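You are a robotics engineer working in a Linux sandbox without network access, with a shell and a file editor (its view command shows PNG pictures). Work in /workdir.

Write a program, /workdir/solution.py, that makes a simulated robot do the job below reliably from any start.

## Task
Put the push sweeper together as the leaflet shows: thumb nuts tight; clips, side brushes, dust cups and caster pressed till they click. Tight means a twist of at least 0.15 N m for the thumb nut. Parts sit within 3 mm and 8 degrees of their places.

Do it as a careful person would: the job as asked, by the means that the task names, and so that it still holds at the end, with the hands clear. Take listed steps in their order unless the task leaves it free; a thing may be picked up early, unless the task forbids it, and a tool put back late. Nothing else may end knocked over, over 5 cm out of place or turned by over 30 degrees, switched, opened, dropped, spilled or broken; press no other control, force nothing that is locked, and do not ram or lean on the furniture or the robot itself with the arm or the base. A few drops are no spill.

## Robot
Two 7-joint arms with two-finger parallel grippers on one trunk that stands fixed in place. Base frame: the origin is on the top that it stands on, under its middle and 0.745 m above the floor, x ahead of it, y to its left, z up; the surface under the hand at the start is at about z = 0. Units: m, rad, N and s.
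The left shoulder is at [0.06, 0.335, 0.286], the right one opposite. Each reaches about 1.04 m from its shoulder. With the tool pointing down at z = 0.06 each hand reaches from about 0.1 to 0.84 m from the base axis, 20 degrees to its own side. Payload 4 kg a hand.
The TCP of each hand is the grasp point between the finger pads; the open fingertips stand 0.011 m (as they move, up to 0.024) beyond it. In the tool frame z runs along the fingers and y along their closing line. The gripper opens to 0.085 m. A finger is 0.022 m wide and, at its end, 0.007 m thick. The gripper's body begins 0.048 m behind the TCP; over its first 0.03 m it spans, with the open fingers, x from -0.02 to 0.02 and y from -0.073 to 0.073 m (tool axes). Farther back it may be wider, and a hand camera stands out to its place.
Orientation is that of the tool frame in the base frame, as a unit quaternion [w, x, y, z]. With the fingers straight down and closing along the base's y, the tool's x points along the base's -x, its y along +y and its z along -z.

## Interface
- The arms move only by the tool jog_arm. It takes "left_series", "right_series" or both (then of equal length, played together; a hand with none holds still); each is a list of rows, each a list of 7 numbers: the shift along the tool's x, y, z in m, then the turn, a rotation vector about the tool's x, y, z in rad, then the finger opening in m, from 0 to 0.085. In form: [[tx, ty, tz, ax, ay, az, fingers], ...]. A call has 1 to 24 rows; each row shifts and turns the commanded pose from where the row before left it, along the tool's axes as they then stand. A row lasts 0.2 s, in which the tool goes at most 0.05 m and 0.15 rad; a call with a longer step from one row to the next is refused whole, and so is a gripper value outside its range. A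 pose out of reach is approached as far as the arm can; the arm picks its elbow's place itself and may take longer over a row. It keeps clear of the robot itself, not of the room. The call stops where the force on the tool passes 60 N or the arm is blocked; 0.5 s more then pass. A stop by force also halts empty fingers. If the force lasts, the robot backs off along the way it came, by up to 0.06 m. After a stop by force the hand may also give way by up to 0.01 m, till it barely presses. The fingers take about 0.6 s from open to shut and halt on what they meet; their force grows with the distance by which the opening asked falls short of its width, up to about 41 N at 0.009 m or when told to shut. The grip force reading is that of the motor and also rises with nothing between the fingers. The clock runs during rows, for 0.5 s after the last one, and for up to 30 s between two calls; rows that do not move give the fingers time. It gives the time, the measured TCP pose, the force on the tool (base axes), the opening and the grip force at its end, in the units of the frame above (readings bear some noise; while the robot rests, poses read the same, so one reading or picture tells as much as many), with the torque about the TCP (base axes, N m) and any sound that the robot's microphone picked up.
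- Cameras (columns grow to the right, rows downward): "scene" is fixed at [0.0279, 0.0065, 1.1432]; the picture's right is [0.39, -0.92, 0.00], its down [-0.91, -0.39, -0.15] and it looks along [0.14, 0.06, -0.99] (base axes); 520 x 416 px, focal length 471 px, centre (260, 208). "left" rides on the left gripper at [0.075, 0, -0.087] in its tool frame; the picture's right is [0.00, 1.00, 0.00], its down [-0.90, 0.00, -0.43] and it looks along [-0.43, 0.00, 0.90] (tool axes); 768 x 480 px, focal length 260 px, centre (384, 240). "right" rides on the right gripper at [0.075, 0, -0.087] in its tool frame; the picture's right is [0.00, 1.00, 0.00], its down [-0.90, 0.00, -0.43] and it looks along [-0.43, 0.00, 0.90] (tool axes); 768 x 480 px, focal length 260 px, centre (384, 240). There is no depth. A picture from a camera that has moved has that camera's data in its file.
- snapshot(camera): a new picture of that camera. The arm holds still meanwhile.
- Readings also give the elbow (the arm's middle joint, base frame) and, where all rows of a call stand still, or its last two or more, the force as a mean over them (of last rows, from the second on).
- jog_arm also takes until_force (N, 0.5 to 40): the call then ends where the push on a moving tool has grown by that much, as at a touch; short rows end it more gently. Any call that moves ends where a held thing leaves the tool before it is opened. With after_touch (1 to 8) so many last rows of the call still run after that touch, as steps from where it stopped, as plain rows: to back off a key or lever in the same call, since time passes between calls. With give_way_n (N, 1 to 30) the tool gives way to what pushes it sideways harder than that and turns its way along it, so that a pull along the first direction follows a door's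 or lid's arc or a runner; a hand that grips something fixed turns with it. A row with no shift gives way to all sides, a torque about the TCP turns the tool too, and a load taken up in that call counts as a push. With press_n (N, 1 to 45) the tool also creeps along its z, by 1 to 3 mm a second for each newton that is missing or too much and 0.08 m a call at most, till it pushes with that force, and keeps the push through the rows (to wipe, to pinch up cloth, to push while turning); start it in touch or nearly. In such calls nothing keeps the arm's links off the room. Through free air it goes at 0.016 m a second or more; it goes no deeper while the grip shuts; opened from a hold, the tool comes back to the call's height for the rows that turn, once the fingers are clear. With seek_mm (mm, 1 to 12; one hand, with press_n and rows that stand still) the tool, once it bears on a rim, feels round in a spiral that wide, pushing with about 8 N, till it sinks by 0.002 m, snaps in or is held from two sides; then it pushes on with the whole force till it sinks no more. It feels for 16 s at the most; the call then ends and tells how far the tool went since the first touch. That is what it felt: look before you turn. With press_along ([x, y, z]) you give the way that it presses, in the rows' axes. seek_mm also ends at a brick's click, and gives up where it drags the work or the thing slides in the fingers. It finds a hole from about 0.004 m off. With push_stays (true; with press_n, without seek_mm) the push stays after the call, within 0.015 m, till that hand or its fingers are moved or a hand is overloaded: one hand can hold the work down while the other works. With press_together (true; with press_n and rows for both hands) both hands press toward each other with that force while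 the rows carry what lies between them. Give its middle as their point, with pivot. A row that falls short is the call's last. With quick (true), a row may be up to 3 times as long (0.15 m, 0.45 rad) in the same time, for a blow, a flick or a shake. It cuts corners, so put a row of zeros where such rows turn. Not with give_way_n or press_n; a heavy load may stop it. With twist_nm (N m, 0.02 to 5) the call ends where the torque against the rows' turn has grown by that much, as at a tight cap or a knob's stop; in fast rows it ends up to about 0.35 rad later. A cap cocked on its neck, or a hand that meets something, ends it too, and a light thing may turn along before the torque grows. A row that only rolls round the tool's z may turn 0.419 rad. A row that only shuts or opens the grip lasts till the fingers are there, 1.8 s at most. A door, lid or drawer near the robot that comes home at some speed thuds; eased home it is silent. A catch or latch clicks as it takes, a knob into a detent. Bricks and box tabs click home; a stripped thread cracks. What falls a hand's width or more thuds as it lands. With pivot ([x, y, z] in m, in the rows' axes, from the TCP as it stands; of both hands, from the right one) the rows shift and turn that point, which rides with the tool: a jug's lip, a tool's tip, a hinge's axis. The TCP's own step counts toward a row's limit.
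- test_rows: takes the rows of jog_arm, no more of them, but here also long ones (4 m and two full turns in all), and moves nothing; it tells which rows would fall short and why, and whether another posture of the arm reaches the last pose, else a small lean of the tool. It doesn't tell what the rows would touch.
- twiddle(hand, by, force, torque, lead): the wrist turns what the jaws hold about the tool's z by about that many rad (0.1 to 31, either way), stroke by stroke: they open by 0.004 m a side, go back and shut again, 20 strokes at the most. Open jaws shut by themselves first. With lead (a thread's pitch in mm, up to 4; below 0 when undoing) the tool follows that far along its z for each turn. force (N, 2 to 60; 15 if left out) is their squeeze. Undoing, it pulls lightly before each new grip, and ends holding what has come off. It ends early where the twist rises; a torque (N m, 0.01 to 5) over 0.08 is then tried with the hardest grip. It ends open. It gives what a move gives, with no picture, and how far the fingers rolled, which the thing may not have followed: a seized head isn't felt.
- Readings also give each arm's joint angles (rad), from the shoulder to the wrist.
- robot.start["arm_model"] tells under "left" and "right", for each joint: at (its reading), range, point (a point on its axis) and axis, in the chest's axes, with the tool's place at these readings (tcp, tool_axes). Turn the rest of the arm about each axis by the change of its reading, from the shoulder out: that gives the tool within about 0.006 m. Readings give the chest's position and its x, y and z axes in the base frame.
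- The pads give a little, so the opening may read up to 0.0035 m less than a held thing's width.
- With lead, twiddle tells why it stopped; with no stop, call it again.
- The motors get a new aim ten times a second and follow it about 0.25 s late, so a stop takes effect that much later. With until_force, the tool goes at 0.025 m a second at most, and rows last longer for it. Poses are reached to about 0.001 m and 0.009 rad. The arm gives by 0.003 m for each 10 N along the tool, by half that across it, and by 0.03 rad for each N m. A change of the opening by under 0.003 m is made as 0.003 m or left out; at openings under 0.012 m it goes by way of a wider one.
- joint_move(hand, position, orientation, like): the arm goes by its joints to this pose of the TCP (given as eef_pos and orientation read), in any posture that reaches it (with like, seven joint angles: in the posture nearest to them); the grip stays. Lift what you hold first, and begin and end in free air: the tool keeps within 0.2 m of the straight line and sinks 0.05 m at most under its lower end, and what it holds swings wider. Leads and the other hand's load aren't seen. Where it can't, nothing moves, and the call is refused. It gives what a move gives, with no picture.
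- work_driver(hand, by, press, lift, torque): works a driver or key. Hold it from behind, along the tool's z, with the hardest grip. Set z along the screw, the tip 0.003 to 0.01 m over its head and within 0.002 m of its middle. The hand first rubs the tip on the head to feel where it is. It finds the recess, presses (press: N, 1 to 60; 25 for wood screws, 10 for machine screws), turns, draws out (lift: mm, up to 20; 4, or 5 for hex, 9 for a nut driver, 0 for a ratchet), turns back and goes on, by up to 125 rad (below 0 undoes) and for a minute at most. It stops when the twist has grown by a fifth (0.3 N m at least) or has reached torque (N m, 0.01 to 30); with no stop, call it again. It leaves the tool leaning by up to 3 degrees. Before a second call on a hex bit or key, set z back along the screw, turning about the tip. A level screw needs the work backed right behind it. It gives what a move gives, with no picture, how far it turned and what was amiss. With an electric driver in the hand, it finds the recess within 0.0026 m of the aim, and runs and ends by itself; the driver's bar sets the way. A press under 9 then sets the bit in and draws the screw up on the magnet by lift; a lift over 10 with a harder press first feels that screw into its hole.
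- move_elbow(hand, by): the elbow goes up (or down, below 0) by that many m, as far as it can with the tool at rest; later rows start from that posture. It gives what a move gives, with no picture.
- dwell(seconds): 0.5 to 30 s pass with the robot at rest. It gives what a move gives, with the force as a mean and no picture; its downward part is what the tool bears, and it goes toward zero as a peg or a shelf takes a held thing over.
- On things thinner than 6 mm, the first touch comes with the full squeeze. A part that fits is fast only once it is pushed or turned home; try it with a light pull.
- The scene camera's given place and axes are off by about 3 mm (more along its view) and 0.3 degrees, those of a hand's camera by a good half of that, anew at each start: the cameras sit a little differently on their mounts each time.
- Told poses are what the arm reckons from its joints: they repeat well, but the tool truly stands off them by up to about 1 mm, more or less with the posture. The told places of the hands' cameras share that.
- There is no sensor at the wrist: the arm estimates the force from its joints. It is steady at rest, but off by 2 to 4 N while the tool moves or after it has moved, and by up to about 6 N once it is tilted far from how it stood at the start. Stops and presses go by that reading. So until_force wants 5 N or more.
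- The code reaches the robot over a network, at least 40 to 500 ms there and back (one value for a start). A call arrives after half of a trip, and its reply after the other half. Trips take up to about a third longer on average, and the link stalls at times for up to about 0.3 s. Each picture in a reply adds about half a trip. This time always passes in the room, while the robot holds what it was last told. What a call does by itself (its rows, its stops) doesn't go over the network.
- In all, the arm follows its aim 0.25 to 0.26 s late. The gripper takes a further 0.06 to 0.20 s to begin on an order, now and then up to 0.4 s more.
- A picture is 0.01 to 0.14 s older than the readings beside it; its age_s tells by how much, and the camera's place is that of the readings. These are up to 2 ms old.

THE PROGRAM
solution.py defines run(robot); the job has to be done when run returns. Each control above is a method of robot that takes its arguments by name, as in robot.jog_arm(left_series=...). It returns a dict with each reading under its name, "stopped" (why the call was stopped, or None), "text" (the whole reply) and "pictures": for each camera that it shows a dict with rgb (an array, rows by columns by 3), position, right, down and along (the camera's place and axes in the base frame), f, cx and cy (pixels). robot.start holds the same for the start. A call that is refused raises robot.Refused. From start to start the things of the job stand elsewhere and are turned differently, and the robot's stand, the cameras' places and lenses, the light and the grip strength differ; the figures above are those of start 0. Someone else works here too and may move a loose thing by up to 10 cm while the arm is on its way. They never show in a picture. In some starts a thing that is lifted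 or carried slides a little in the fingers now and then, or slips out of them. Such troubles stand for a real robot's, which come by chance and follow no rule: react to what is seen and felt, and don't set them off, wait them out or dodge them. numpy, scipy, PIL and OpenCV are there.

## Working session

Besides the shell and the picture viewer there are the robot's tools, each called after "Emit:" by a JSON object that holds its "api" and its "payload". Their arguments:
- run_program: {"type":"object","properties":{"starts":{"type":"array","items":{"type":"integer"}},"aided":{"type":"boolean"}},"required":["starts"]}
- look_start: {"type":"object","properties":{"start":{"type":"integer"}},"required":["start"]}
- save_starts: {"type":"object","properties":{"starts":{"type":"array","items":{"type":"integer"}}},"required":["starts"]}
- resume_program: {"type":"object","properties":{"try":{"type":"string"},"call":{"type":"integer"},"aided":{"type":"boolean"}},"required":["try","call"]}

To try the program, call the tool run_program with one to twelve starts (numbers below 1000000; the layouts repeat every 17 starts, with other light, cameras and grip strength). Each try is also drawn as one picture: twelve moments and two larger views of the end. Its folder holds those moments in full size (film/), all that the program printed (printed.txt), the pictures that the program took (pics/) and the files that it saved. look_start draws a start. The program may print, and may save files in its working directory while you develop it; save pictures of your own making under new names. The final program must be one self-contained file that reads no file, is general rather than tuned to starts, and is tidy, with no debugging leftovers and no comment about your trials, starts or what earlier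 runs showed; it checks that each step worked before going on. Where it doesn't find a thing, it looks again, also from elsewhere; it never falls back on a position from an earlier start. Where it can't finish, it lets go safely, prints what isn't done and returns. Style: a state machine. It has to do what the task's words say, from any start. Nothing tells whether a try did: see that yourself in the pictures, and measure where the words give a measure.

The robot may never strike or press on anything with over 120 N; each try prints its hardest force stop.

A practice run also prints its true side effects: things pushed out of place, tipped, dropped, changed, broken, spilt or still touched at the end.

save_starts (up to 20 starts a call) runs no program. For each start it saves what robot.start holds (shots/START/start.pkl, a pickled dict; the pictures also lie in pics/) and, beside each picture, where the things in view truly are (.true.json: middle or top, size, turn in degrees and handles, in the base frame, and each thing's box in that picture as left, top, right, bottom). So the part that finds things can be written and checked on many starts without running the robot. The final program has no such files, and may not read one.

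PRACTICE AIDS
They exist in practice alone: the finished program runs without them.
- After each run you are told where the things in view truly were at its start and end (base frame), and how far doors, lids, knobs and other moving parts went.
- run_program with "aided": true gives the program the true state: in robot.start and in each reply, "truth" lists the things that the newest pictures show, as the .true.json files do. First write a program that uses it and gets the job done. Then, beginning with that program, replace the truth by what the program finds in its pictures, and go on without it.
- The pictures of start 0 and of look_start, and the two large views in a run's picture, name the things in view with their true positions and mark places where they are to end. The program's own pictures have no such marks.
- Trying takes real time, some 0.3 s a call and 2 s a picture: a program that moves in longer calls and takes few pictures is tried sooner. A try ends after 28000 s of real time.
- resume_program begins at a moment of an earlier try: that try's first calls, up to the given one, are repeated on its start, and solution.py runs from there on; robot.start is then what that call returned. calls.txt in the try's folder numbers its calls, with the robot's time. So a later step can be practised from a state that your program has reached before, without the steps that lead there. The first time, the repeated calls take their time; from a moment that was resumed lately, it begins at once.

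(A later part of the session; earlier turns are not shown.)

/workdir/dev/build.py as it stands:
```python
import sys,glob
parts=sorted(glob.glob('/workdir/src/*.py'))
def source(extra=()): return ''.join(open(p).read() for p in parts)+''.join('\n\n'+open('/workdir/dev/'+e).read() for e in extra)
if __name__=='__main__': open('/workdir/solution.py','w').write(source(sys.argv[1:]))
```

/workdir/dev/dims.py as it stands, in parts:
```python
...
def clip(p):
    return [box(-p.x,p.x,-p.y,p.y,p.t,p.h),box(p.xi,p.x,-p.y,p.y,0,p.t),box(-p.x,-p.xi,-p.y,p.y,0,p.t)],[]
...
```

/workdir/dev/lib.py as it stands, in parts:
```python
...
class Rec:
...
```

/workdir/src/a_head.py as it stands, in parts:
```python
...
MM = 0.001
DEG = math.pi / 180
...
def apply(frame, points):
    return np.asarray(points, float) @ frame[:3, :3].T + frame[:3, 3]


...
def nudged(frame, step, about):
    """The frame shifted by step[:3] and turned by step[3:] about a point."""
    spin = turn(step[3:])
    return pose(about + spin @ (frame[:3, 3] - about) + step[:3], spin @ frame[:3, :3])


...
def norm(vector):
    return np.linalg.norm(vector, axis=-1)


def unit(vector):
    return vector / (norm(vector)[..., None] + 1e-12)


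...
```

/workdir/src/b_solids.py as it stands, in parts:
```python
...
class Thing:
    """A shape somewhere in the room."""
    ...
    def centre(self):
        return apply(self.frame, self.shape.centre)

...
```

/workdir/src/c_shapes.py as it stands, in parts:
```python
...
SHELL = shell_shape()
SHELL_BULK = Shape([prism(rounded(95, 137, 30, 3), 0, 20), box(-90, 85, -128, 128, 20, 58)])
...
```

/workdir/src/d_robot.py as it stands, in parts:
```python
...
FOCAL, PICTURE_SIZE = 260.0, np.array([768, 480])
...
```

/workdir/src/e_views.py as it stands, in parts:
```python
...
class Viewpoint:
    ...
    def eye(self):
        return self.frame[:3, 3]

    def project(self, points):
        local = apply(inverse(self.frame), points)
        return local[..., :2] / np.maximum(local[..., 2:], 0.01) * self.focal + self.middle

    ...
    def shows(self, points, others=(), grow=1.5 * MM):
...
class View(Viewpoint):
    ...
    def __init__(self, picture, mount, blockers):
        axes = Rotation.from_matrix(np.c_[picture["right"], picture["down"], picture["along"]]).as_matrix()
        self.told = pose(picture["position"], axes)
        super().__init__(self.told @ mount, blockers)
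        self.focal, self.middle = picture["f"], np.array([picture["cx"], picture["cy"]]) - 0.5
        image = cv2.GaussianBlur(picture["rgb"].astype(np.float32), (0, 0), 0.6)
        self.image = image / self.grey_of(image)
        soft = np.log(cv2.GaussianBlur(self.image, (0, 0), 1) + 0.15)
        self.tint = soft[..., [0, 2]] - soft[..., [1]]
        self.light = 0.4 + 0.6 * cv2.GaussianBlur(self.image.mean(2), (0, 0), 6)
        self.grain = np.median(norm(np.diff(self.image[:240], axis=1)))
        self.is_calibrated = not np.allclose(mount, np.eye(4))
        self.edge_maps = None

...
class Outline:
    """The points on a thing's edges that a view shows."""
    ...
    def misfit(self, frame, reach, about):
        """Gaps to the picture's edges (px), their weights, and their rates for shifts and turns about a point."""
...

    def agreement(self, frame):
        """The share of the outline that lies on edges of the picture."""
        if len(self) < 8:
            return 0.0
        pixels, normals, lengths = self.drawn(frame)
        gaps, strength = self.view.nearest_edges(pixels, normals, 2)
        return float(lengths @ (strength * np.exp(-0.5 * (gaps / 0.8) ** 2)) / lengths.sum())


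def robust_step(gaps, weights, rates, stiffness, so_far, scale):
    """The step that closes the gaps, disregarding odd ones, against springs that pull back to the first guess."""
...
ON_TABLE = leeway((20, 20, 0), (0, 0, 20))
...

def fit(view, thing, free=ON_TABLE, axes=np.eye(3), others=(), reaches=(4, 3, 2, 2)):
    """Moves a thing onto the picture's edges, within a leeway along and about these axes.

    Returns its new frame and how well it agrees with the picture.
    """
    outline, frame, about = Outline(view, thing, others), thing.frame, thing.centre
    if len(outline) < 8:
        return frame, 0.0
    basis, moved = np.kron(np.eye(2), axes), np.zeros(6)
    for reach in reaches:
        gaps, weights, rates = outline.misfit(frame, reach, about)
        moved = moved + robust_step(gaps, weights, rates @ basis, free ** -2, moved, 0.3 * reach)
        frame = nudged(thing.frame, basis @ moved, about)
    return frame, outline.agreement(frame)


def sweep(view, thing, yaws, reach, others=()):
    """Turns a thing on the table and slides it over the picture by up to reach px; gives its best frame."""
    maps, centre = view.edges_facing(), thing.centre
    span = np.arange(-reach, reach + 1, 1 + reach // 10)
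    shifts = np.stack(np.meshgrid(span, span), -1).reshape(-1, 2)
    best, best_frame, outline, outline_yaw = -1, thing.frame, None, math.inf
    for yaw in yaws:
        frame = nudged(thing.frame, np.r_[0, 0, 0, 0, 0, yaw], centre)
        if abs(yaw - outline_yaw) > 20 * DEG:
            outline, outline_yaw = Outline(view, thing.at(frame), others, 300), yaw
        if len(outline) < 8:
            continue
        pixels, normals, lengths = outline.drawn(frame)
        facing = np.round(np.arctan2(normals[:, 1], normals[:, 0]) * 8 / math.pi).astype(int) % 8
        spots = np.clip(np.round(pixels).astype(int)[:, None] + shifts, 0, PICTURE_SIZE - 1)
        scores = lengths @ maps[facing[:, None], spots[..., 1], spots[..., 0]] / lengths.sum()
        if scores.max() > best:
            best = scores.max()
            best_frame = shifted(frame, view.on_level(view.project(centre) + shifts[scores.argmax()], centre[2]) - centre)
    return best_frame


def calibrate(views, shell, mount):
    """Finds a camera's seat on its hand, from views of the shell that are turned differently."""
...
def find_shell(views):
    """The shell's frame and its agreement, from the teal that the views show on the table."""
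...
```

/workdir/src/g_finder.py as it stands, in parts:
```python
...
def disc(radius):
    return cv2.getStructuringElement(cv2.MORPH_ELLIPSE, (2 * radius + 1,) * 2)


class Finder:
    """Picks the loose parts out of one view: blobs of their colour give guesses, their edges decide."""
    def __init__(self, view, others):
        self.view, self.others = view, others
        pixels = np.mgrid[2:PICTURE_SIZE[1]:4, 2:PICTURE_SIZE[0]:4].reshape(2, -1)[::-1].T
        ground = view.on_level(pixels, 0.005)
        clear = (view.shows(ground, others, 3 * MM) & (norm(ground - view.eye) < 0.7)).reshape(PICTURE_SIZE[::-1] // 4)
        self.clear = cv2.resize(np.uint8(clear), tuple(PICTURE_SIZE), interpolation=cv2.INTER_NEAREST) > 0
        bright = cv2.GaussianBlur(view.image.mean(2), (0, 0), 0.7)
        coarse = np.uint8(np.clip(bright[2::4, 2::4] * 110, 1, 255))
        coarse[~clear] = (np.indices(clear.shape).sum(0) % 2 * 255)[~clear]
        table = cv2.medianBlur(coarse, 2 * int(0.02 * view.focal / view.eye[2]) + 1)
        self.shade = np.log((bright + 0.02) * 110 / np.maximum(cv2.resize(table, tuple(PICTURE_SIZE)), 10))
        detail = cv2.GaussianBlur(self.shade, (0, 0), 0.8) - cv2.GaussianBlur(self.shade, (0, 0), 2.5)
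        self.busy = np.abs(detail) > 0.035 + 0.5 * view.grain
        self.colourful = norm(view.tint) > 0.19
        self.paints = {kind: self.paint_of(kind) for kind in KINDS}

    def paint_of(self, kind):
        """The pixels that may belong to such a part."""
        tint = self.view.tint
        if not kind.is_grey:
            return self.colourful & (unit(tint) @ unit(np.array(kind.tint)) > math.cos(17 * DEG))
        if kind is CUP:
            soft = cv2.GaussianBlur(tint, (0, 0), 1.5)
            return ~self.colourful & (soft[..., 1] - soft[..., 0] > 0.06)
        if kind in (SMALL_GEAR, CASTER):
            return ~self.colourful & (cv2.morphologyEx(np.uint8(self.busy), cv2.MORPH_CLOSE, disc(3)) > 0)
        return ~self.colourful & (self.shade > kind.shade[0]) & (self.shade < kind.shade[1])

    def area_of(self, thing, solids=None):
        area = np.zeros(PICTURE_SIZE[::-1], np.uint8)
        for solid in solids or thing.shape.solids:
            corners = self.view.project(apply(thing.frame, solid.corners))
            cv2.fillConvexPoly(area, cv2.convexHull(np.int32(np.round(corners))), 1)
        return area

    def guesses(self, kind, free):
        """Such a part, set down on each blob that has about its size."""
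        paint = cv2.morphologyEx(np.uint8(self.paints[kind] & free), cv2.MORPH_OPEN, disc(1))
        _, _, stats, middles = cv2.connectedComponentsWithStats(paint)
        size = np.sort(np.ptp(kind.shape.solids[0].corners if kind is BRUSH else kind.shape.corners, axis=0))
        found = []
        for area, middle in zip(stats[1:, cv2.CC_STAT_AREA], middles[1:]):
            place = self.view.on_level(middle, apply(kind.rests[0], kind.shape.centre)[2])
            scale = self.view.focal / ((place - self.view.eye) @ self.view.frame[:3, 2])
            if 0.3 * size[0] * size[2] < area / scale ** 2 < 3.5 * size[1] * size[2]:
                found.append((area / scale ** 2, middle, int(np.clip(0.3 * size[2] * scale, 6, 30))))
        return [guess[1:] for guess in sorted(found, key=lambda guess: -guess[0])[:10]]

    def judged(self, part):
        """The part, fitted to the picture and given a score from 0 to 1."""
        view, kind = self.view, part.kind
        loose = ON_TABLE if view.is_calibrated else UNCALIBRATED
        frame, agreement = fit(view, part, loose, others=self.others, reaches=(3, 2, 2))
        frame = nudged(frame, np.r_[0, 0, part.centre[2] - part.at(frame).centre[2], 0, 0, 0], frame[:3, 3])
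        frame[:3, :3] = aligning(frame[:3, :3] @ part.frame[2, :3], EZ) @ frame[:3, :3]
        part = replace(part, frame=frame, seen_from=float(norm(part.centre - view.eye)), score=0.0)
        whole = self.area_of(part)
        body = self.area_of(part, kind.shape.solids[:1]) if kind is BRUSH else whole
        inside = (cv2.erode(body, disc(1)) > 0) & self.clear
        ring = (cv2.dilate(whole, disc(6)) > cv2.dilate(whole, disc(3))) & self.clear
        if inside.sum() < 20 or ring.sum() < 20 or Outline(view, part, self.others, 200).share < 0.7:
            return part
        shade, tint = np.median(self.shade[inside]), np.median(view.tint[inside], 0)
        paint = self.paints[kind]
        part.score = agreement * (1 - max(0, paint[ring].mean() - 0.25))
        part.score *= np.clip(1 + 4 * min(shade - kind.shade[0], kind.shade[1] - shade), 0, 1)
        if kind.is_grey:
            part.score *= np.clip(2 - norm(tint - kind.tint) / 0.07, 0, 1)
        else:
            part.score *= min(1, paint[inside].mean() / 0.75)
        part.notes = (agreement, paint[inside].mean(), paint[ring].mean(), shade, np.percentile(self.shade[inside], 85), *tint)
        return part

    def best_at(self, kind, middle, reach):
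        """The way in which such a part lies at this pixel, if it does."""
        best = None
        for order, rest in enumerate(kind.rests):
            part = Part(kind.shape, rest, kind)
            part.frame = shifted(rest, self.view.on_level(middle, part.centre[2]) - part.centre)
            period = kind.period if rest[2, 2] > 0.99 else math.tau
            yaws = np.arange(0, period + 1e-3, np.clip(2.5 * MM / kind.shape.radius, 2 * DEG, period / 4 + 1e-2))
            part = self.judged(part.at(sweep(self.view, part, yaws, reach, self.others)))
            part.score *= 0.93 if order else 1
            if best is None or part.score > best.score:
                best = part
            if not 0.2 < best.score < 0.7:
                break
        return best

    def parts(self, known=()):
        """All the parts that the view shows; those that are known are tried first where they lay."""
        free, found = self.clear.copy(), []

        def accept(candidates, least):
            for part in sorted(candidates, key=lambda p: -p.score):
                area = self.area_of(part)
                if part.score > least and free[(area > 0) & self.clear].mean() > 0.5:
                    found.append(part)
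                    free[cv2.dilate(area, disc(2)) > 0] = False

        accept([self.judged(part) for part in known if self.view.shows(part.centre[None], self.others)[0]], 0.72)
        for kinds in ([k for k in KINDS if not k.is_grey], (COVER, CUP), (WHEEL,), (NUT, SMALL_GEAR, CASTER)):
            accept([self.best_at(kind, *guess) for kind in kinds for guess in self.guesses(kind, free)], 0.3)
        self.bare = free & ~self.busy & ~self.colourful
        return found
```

View /workdir/v/a.png

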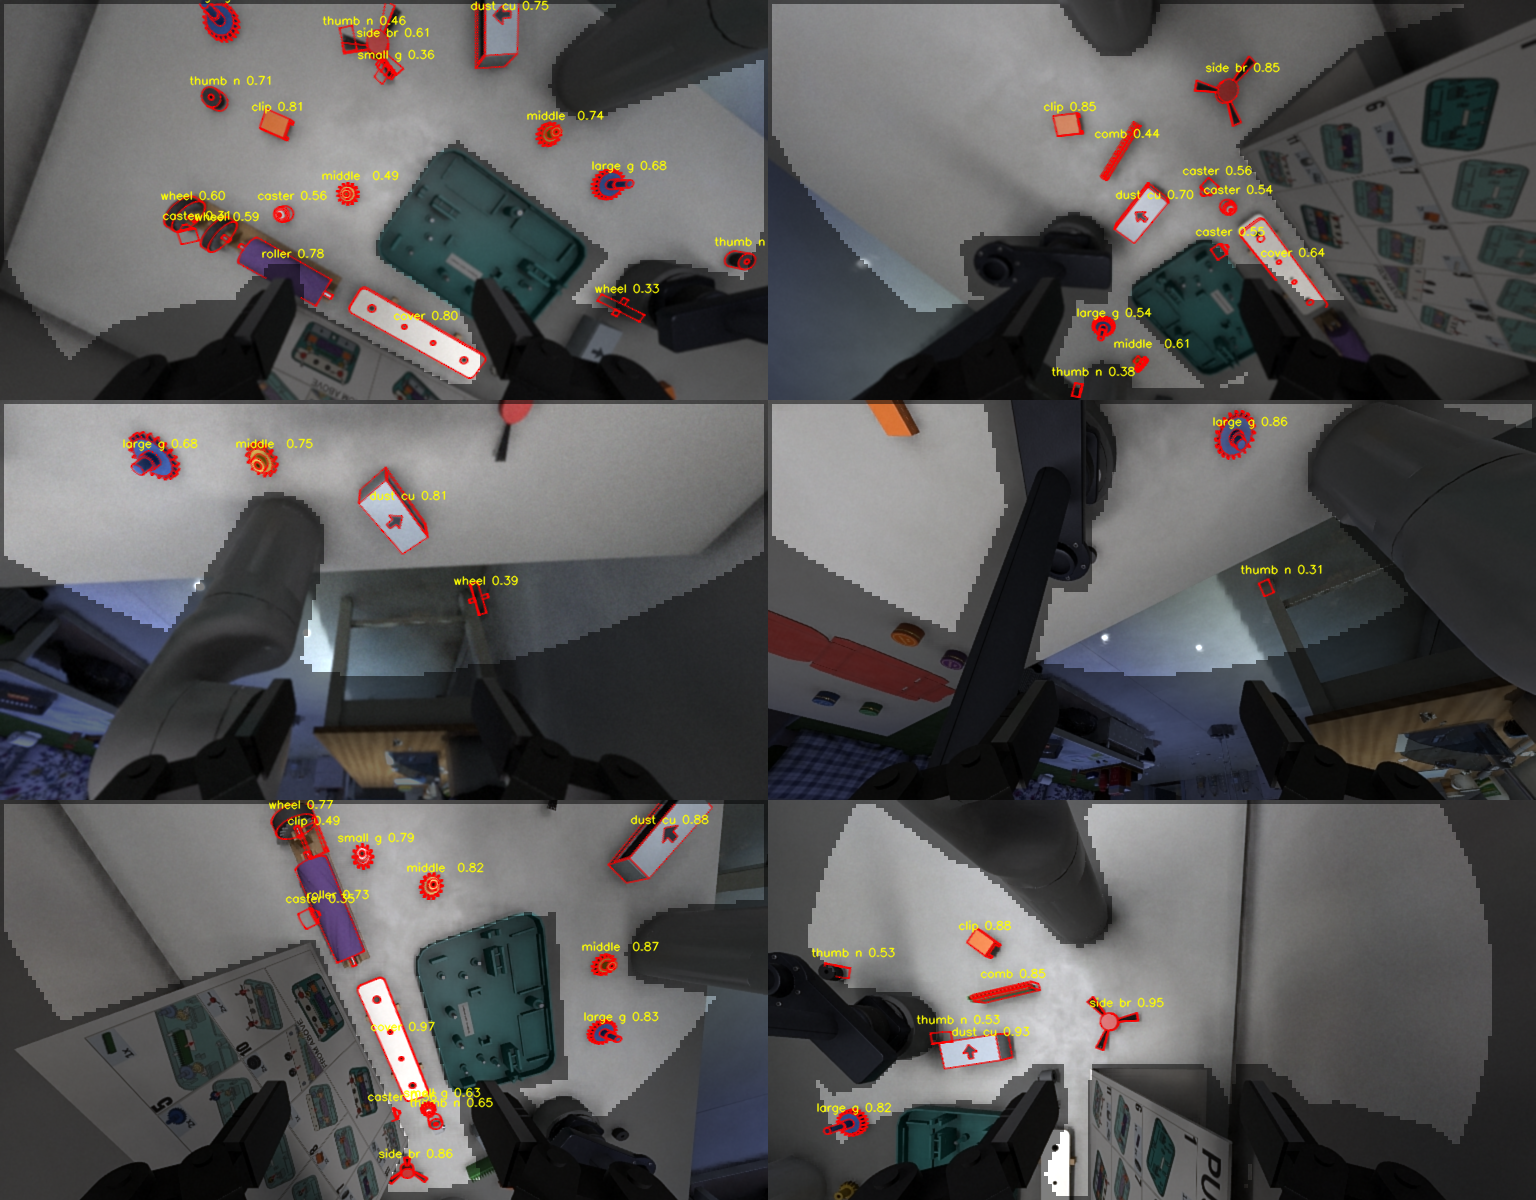

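```bash
cd /workdir; python - <<'EOF'
s=open('src/g_finder.py').read()
s=s.replace("""        self.colourful = norm(view.tint) > 0.19
""","""        self.colourful, self.hue = norm(view.tint) > 0.19, np.arctan2(view.tint[..., 1], view.tint[..., 0])
""")
s=s.replace("""        tint = self.view.tint
        if not kind.is_grey:
            return self.colourful & (unit(tint) @ unit(np.array(kind.tint)) > math.cos(17 * DEG))
        if kind is CUP:
            soft = cv2.GaussianBlur(tint, (0, 0), 1.5)
""","""        if not kind.is_grey:
            return self.colourful & (np.abs(self.hue - math.atan2(*kind.tint[::-1])) < 16 * DEG)
        if kind is CUP:
            soft = cv2.GaussianBlur(self.view.tint, (0, 0), 1.5)
""")
a=s.index("    def area_of(");b=s.index("    def guesses(")
s=s[:a]+'''    def areas_of(self, thing):
        """A window of the picture round a thing, with the pixels of the whole thing and of its main solid."""
        outlines = [cv2.convexHull(np.int32(np.round(self.view.project(apply(thing.frame, solid.corners)))))[:, 0]
                    for solid in thing.shape.solids]
        low = np.clip(np.vstack(outlines).min(0) - 9, 0, PICTURE_SIZE - 1)
        high = np.clip(np.vstack(outlines).max(0) + 10, low + 1, PICTURE_SIZE)
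        whole, main = np.zeros((2, *(high - low)[::-1]), np.uint8)
        cv2.fillConvexPoly(main, outlines[0] - low, 1)
        for outline in outlines:
            cv2.fillConvexPoly(whole, outline - low, 1)
        return np.s_[low[1]:high[1], low[0]:high[0]], whole, main

'''+s[b:]
a=s.index("    def judged(");b=s.index("    def best_at(")
s=s[:a]+'''    def judged(self, part):
        """The part, fitted to the picture and given a score from 0 to 1."""
        view, kind = self.view, part.kind
        outline = Outline(view, part, self.others, 400)
        frame = outline.fit(part, ON_TABLE, reaches=(3, 2, 2))
        part = replace(part, frame=frame, seen_from=float(norm(part.centre - view.eye)), score=0.0)
        window, whole, main = self.areas_of(part)
        inside = (cv2.erode(main if kind is BRUSH else whole, disc(1)) > 0) & self.clear[window]
        ring = (cv2.dilate(whole, disc(8)) > cv2.dilate(whole, disc(4))) & self.free[window]
        if inside.sum() < 30 or ring.sum() < 30 or outline.share < 0.75:
            return part
        shade, tint = np.median(self.shade[window][inside]), np.median(view.tint[window][inside], 0)
        paint = self.paints[kind][window]
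        crowding = (self.busy[window] | paint if kind.is_grey and kind is not CUP else paint)[ring].mean()
        part.score = outline.agreement(frame) * (1 - max(0, crowding - 0.15) * (0.5 if kind.perch else 1))
        part.score *= np.clip(1 + 4 * min(shade - kind.shade[0], kind.shade[1] - shade), 0, 1)
        if kind.is_grey:
            part.score *= np.clip(2 - norm(tint - kind.tint) / 0.07, 0, 1)
        else:
            part.score *= min(1, paint[inside].mean() / 0.75, norm(tint) / norm(np.array(kind.tint)) / 0.6)
        part.notes = (outline.agreement(frame), paint[inside].mean(), crowding, shade, np.percentile(self.shade[window][inside], 85), *tint, part.seen_from)
        return part

'''+s[b:]
a=s.index("        free, found = self.clear.copy(), []")
s=s[:a]+'''        found = []

        def accept(candidates, least):
            for part in sorted(candidates, key=lambda p: -p.score):
                window, whole, _ = self.areas_of(part)
                if part.score > least and self.free[window][(whole > 0) & self.clear[window]].mean() > 0.5:
                    found.append(part)
                    self.free[window][cv2.dilate(whole, disc(3)) > 0] = False

        accept([self.judged(part) for part in known if self.view.shows(part.centre[None], self.others)[0]], 0.72)
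        for kinds in ([k for k in KINDS if not k.is_grey], (COVER, CUP), (WHEEL,), (NUT, SMALL_GEAR, CASTER)):
            accept([self.best_at(kind, *guess) for kind in kinds for guess in self.guesses(kind)], 0.35)
        return found
'''
s=s.replace("def guesses(self, kind, free):","def guesses(self, kind):").replace("self.paints[kind] & free)","self.paints[kind] & self.free)")
s=s.replace("        bright = cv2","        self.free = self.clear.copy()\n        bright = cv2")
s=s.replace("(norm(ground - view.eye) < 0.7))","(norm(ground - view.eye) < min(0.65, 2.4 * view.eye[2])))")
s=s.replace("        clear = (view.shows(ground, others, 3 * MM) & (norm(ground - view.eye) < min(0.65, 2.4 * view.eye[2]))).reshape(PICTURE_SIZE[::-1] // 4)","        near = norm(ground - view.eye) < min(0.65, 2.4 * view.eye[2])\n        clear = (view.shows(ground, others, 3 * MM) & near).reshape(PICTURE_SIZE[::-1] // 4)")
open('src/g_finder.py','w').write(s)
s=open('src/e_views.py').read()
s=s.replace("        self.is_calibrated = not np.allclose(mount, np.eye(4))\n","")
a=s.index("def fit(view");b=s.index("def sweep(")
s=s[:a]+'''def fit(view, thing, free=ON_TABLE, axes=np.eye(3), others=()):
    """A thing's frame, fitted to the picture, and how well it agrees with it."""
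    outline = Outline(view, thing, others)
    frame = outline.fit(thing, free, axes)
    return frame, outline.agreement(frame)


'''+s[b:]
s=s.replace('''    def agreement(self, frame):''','''    def fit(self, thing, free, axes=np.eye(3), reaches=(4, 3, 2, 2)):
        """Moves the thing onto the picture's edges, within a leeway along and about these axes."""
        frame, about = thing.frame, thing.centre
        basis, moved = np.kron(np.eye(2), axes), np.zeros(6)
        for reach in reaches if len(self) >= 8 else ():
            gaps, weights, rates = self.misfit(frame, reach, about)
            moved = moved + robust_step(gaps, weights, rates @ basis, free ** -2, moved, 0.3 * reach)
            frame = nudged(thing.frame, basis @ moved, about)
        return frame

    def agreement(self, frame):''')
open('src/e_views.py','w').write(s)
s=open('src/a_head.py').read()
s=s.replace("    return np.linalg.norm(vector, axis=-1)","    return np.sqrt(np.einsum(\"...i,...i\", vector, vector))")
open('src/a_head.py','w').write(s)
EOF
cd dev; cat > t5.py <<'EOF'
from lib import *
import cProfile,pstats
rows=[];T=0;N=0
pr=cProfile.Profile()
for s in (6,2,15):
  r=Rec(f'010_start{s}');mounts={}
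  for side in ('left','right'):
    idx=[i for i,e in enumerate(r.V) if e['side']==side][4:];vs=[r.view(i) for i in idx];f,a=find_shell(vs);mounts[side],f,ag=calibrate(vs,Thing(SHELL,f),np.eye(4))
  allp=[]
  for i in range(len(r.V)):
    v=r.view(i,mounts[r.V[i]['side']]);t=time.time();pr.enable();F=Finder(v,[Thing(SHELL_BULK,f)]);ps=F.parts();pr.disable();T+=time.time()-t;N+=1
    allp+=[(i,p) for p in ps]
  groups=[]
  for i,p in sorted(allp,key=lambda e:-e[1].score):
    for g in groups:
        if norm(g[0][1].centre-p.centre)<0.015: g.append((i,p));break
    else: groups.append([(i,p)])
  print('start',s)
  for g in groups:
    p=g[0][1]
    if p.kind in(NUT,CASTER,SMALL_GEAR,WHEEL) or p.score<0.7: print(' ',p.centre[:2],' '.join(f'{q.kind.name[:2]}{"" if any(np.allclose(q.frame[2,:3],x[2,:3],atol=.05) for x in q.kind.rests[:1]) else "*"}:{q.score:.2f}/{q.seen_from:.2f}/{q.notes[3]:.1f},{q.notes[4]:.1f}' for i,q in g[:6]))
    else: print(' ',p.kind.name,len(g),round(g[-1][1].score,2),{q.kind.name for i,q in g}-{p.kind.name} or '',end=';')
print(T/N);pstats.Stats(pr).sort_stats('tottime').print_stats(8)
EOF
python t5.py | cut -c1-260
```

```text
start 6
  cover 7 0.48 ;  side brush 4 0.66 ;  dust cup 6 0.64 ;  dust cup 2 0.81 ;  clip 2 0.84 ;  middle gear 8 0.49 ;  middle gear 10 0.61 ;  clip 4 0.73 ;  large gear 8 0.51 ;  comb 3 0.44 ;  [ 0.525 -0.252] sm:0.83/0.53/-0.2,0.4 sm:0.82/0.40/-0.1,0.2 sm:0.79/0.43
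  side brush 4 0.61 ;  roller 4 0.72 ;  [ 0.566 -0.422] th:0.71/0.52/-1.1,-0.7 th:0.71/0.47/-0.9,-0.6 th:0.61/0.47/-1.0,-0.6
  [ 0.61  -0.246] wh:0.70/0.43/-0.9,-0.6 wh:0.52/0.43/-0.9,-0.7
  [ 0.646 -0.282] wh:0.69/0.56/-1.0,-0.7 wh:0.56/0.45/-0.9,-0.7 wh:0.46/0.50/-1.1,-0.8
  [ 0.527 -0.51 ] la:0.67/0.48/-0.6,-0.5 la:0.48/0.45/-0.4,-0.3
  [0.217 0.108] th*:0.66/0.56/-0.3,-0.0 ca:0.64/0.36/-0.7,-0.2 ca:0.56/0.43/-0.2,-0.1 ca:0.50/0.36/-0.4,-0.1
  [0.573 0.138] mi:0.64/0.44/-0.7,-0.5
  [0.364 0.137] du:0.62/0.43/-0.3,0.2
  [0.253 0.083] sm:0.62/0.34/-0.1,0.2 ca*:0.56/0.53/-0.2,0.2 ca*:0.54/0.45/0.0,0.2
  [0.422 0.049] du:0.61/0.42/0.2,0.3
  [0.556 0.152] ca:0.59/0.44/-0.1,-0.0
  [ 0.822 -0.094] ca:0.56/0.57/-0.1,0.0
  [0.311 0.118] ca:0.52/0.53/-0.0,0.2
  [ 0.562 -0.151] wh:0.47/0.47/-1.3,-0.3
  [-0.126 -0.006] ca:0.46/0.65/-0.2,-0.0
  [ 0.578 -0.03 ] co:0.44/0.45/0.1,0.3
  [ 0.465 -0.355] th*:0.44/0.40/-0.5,-0.0
  [ 0.66  -0.253] ca:0.44/0.48/-0.0,0.0
  [ 0.472 -0.112] ca:0.43/0.53/0.0,0.0
  [ 0.306 -0.001] ca:0.41/0.59/-0.3,-0.1
  [ 0.607 -0.273] th:0.40/0.56/-0.8,-0.6
  [ 0.573 -0.058] co:0.39/0.60/0.3,0.5
  [0.348 0.23 ] ca:0.39/0.47/0.1,0.1
  [0.056 0.045] ca:0.38/0.53/-0.4,-0.2
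  [ 0.357 -0.424] ca:0.38/0.42/-0.2,-0.0
  [ 0.688 -0.106] sm*:0.38/0.51/0.2,0.4
  [ 0.371 -0.449] ca:0.37/0.43/-0.6,-0.0
  [ 0.178 -0.612] wh:0.36/0.45/-0.6,-0.4
start 2
  clip 9 0.84 ;  side brush 5 0.76 ;  clip 5 0.84 ;  side brush 4 0.69 ;  dust cup 8 0.79 ;  dust cup 3 0.81 ;  cover 2 0.66 ;  [ 0.379 -0.172] th:0.87/0.42/-1.0,-0.9 th:0.85/0.37/-0.7,-0.6 th:0.85/0.42/-1.0,-0.9 th:0.84/0.60/-1.0,-0.8 th:0.81/0.41/-0.8,-0.7
  middle gear 2 0.87 ;  [0.224 0.366] sm:0.87/0.47/-0.1,0.2 sm:0.85/0.32/-0.3,0.3 sm:0.83/0.35/-0.3,0.2 sm:0.83/0.43/-0.0,0.2 sm:0.83/0.57/-0.2,0.2 sm:0.83/0.44/-0.1,0.3
  large gear 2 0.82 ;  large gear 10 0.75 ;  middle gear 4 0.74 ;  [0.515 0.414] th:0.84/0.44/-1.0,-0.9 th:0.78/0.48/-1.1,-0.8 th:0.77/0.52/-1.0,-0.6
  comb 2 0.8 ;  roller 3 0.65 ;  [0.515 0.368] ca:0.79/0.44/-0.2,-0.1 th*:0.65/0.46/-0.4,-0.1 th*:0.63/0.63/-0.6,-0.5
  [ 0.449 -0.193] wh:0.78/0.37/-0.9,-0.7 wh:0.66/0.41/-1.0,-0.7 wh:0.51/0.45/-0.5,-0.2
  [ 0.526 -0.184] sm:0.78/0.42/0.1,0.4 sm:0.76/0.46/0.1,0.4 sm:0.76/0.64/0.2,0.4
  [ 0.449 -0.247] wh:0.71/0.43/-1.0,-0.8 wh*:0.66/0.38/-1.1,-0.6
  [0.782 0.14 ] sm:0.68/0.64/-0.2,-0.1
  [0.549 0.142] du:0.67/0.48/-0.7,-0.1
  [ 0.77  -0.007] th*:0.64/0.61/-0.4,-0.2
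  [-0.308 -0.085] th*:0.61/0.60/-0.4,-0.2
  [-0.105  0.096] du:0.58/0.62/-0.5,-0.4
  [0.654 0.153] du*:0.58/0.54/-0.5,-0.0
  [0.63  0.102] ca:0.56/0.54/0.1,0.1
  [ 0.648 -0.057] du:0.52/0.51/-0.2,0.2
  [ 0.47  -0.211] th*:0.51/0.40/-0.5,-0.4
  [-0.063  0.13 ] wh:0.51/0.58/-0.7,-0.6
  [0.662 0.265] du:0.51/0.53/-0.3,-0.1
  [-0.326  0.193] ca:0.50/0.55/-0.1,0.1
  [-0.093 -0.194] wh:0.47/0.45/-0.6,-0.5
  [0.616 0.072] wh*:0.46/0.50/-0.4,-0.2
  [0.418 0.191] sm*:0.45/0.54/-0.3,-0.2
  [0.504 0.36 ] wh:0.44/0.59/-0.6,-0.0
  [0.312 0.004] sm*:0.43/0.41/-0.3,-0.1
  [-0.202 -0.187] th*:0.43/0.54/-0.4,-0.3
  [-0.248 -0.25 ] ca:0.42/0.59/-0.3,-0.2
  [ 0.614 -0.093] co:0.41/0.49/0.4,0.4
  [-0.071  0.238] ca:0.41/0.43/0.0,0.3
  [ 0.441 -0.216] cl:0.40/0.39/-0.4,-0.3
  [0.062 0.013] th:0.39/0.44/-0.8,-0.6 wh*:0.36/0.37/-0.5,-0.3
  [ 0.454 -0.279] ca:0.39/0.53/-0.6,-0.3
  [0.448 0.536] ca*:0.39/0.57/-0.3,-0.1
  [ 0.457 -0.207] wh*:0.39/0.46/-0.6,-0.2
  [ 0.214 -0.211] th:0.38/0.42/-0.4,0.0
  [0.449 0.033] co:0.37/0.48/0.1,0.5
  [0.787 0.035] co:0.37/0.63/0.1,0.1
  [0.763 0.223] th*:0.37/0.61/-0.7,-0.2
  [0.299 0.521] wh*:0.36/0.58/-1.3,-0.4
  [-0.245 -0.038] wh:0.36/0.53/-0.4,-0.2
start 15
  clip 3 0.79 ;  dust cup 4 0.52 ;  side brush 6 0.73 ;  clip 4 0.53 ;  [0.216 0.013] th:0.89/0.38/-0.6,-0.5 th:0.87/0.38/-1.0,-0.8 th:0.79/0.35/-0.7,-0.6 th:0.78/0.36/-1.0,-0.9 th:0.75/0.44/-0.7,-0.6 th:0.73/0.44/-0.8,-0.6
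  cover 5 0.7 ;  side brush 1 0.83 ;  middle gear 6 0.59 ;  roller 3 0.59 ;  dust cup 1 0.8 ;  large gear 5 0.67 ;  large gear 7 0.55 ;  middle gear 2 0.7 ;  [ 0.259 -0.547] sm:0.75/0.43/-0.1,0.3 sm:0.75/0.39/-0.3,0.2 sm:0.75/0.39/-0.2,0.2 sm:0.70/0.38/-0.2,0.
  [ 0.552 -0.583] th:0.73/0.38/-0.9,-0.6 th:0.71/0.46/-1.1,-0.8
  [0.125 0.085] sm:0.72/0.46/-0.4,-0.0 sm:0.64/0.49/-0.1,0.2 ca*:0.50/0.42/0.0,0.2
  comb 5 0.58 ;  side brush 1 0.7 ;  [ 0.59  -0.225] sm*:0.68/0.48/-0.1,0.1
  [ 0.455 -0.66 ] wh:0.67/0.35/-1.0,-0.7 wh*:0.45/0.47/-1.1,-0.8
  [ 0.451 -0.609] wh:0.66/0.33/-0.9,-0.6 wh:0.40/0.48/-0.8,-0.4
  [0.398 0.129] ca:0.63/0.41/-0.1,0.0 ca:0.63/0.47/-0.3,-0.1 ca:0.57/0.39/-0.2,0.0 ca:0.52/0.48/-0.4,0.0 th*:0.46/0.42/-0.3,-0.1
  [ 0.449 -0.217] co:0.55/0.32/0.1,0.2
  [ 0.443 -0.533] ro*:0.55/0.33/-0.4,-0.3
  [ 0.814 -0.352] co:0.52/0.54/0.8,0.9
  [ 0.451 -0.177] co:0.51/0.28/0.2,0.4
  [ 0.721 -0.105] sm*:0.50/0.61/-0.0,0.1
  [ 0.555 -0.365] du*:0.47/0.52/-0.5,0.0
  [0.582 0.011] sm:0.45/0.64/-0.1,0.1
  [ 0.597 -0.259] wh:0.44/0.44/-0.4,-0.2
  [ 0.623 -0.14 ] du:0.43/0.54/-0.4,0.1
  [0.34  0.008] ca:0.43/0.53/-0.1,0.1 ca:0.35/0.35/-0.5,-0.0
  [ 0.613 -0.045] co:0.42/0.46/0.3,0.4
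  [ 0.396 -0.001] ca:0.41/0.37/-0.4,-0.1 ca:0.39/0.38/-0.2,0.1
  [0.065 0.017] th*:0.40/0.44/-0.6,-0.3
  [ 0.449 -0.645] cl*:0.39/0.36/-0.5,-0.3
  [ 0.33  -0.627] ca:0.39/0.37/-0.2,-0.0
  [-0.121  0.114] sm*:0.38/0.45/0.4,1.1
  [ 0.504 -0.275] sm*:0.37/0.45/-0.1,0.0
4.708358018956286
         32894758 function calls (32799231 primitive calls) in 221.286 seconds

   Ordered by: internal time
   List reduced from 246 to 8 due to restriction <8>

   ncalls  tottime  percall  cumtime  percall filename:lineno(function)
     2222   89.030    0.040  196.476    0.088 /workdir/src/e_views.py:169(sweep)
   259715   16.628    0.000   37.573    0.000 /workdir/src/b_solids.py:116(hides)
   161798    8.577    0.000    8.577    0.000 {method 'reduceat' of 'numpy.ufunc' objects}
  1028180    6.872    0.000    7.177    0.000 /workdir/src/a_head.py:48(apply)
   739081    4.102    0.000    4.102    0.000 {built-in method numpy._core._multiarray_umath.c_einsum}
   254817    3.189    0.000    7.841    0.000 /workdir/src/e_views.py:16(project)
   739081    3.059    0.000    8.336    0.000 /workdir/src/a_head.py:70(norm)
```

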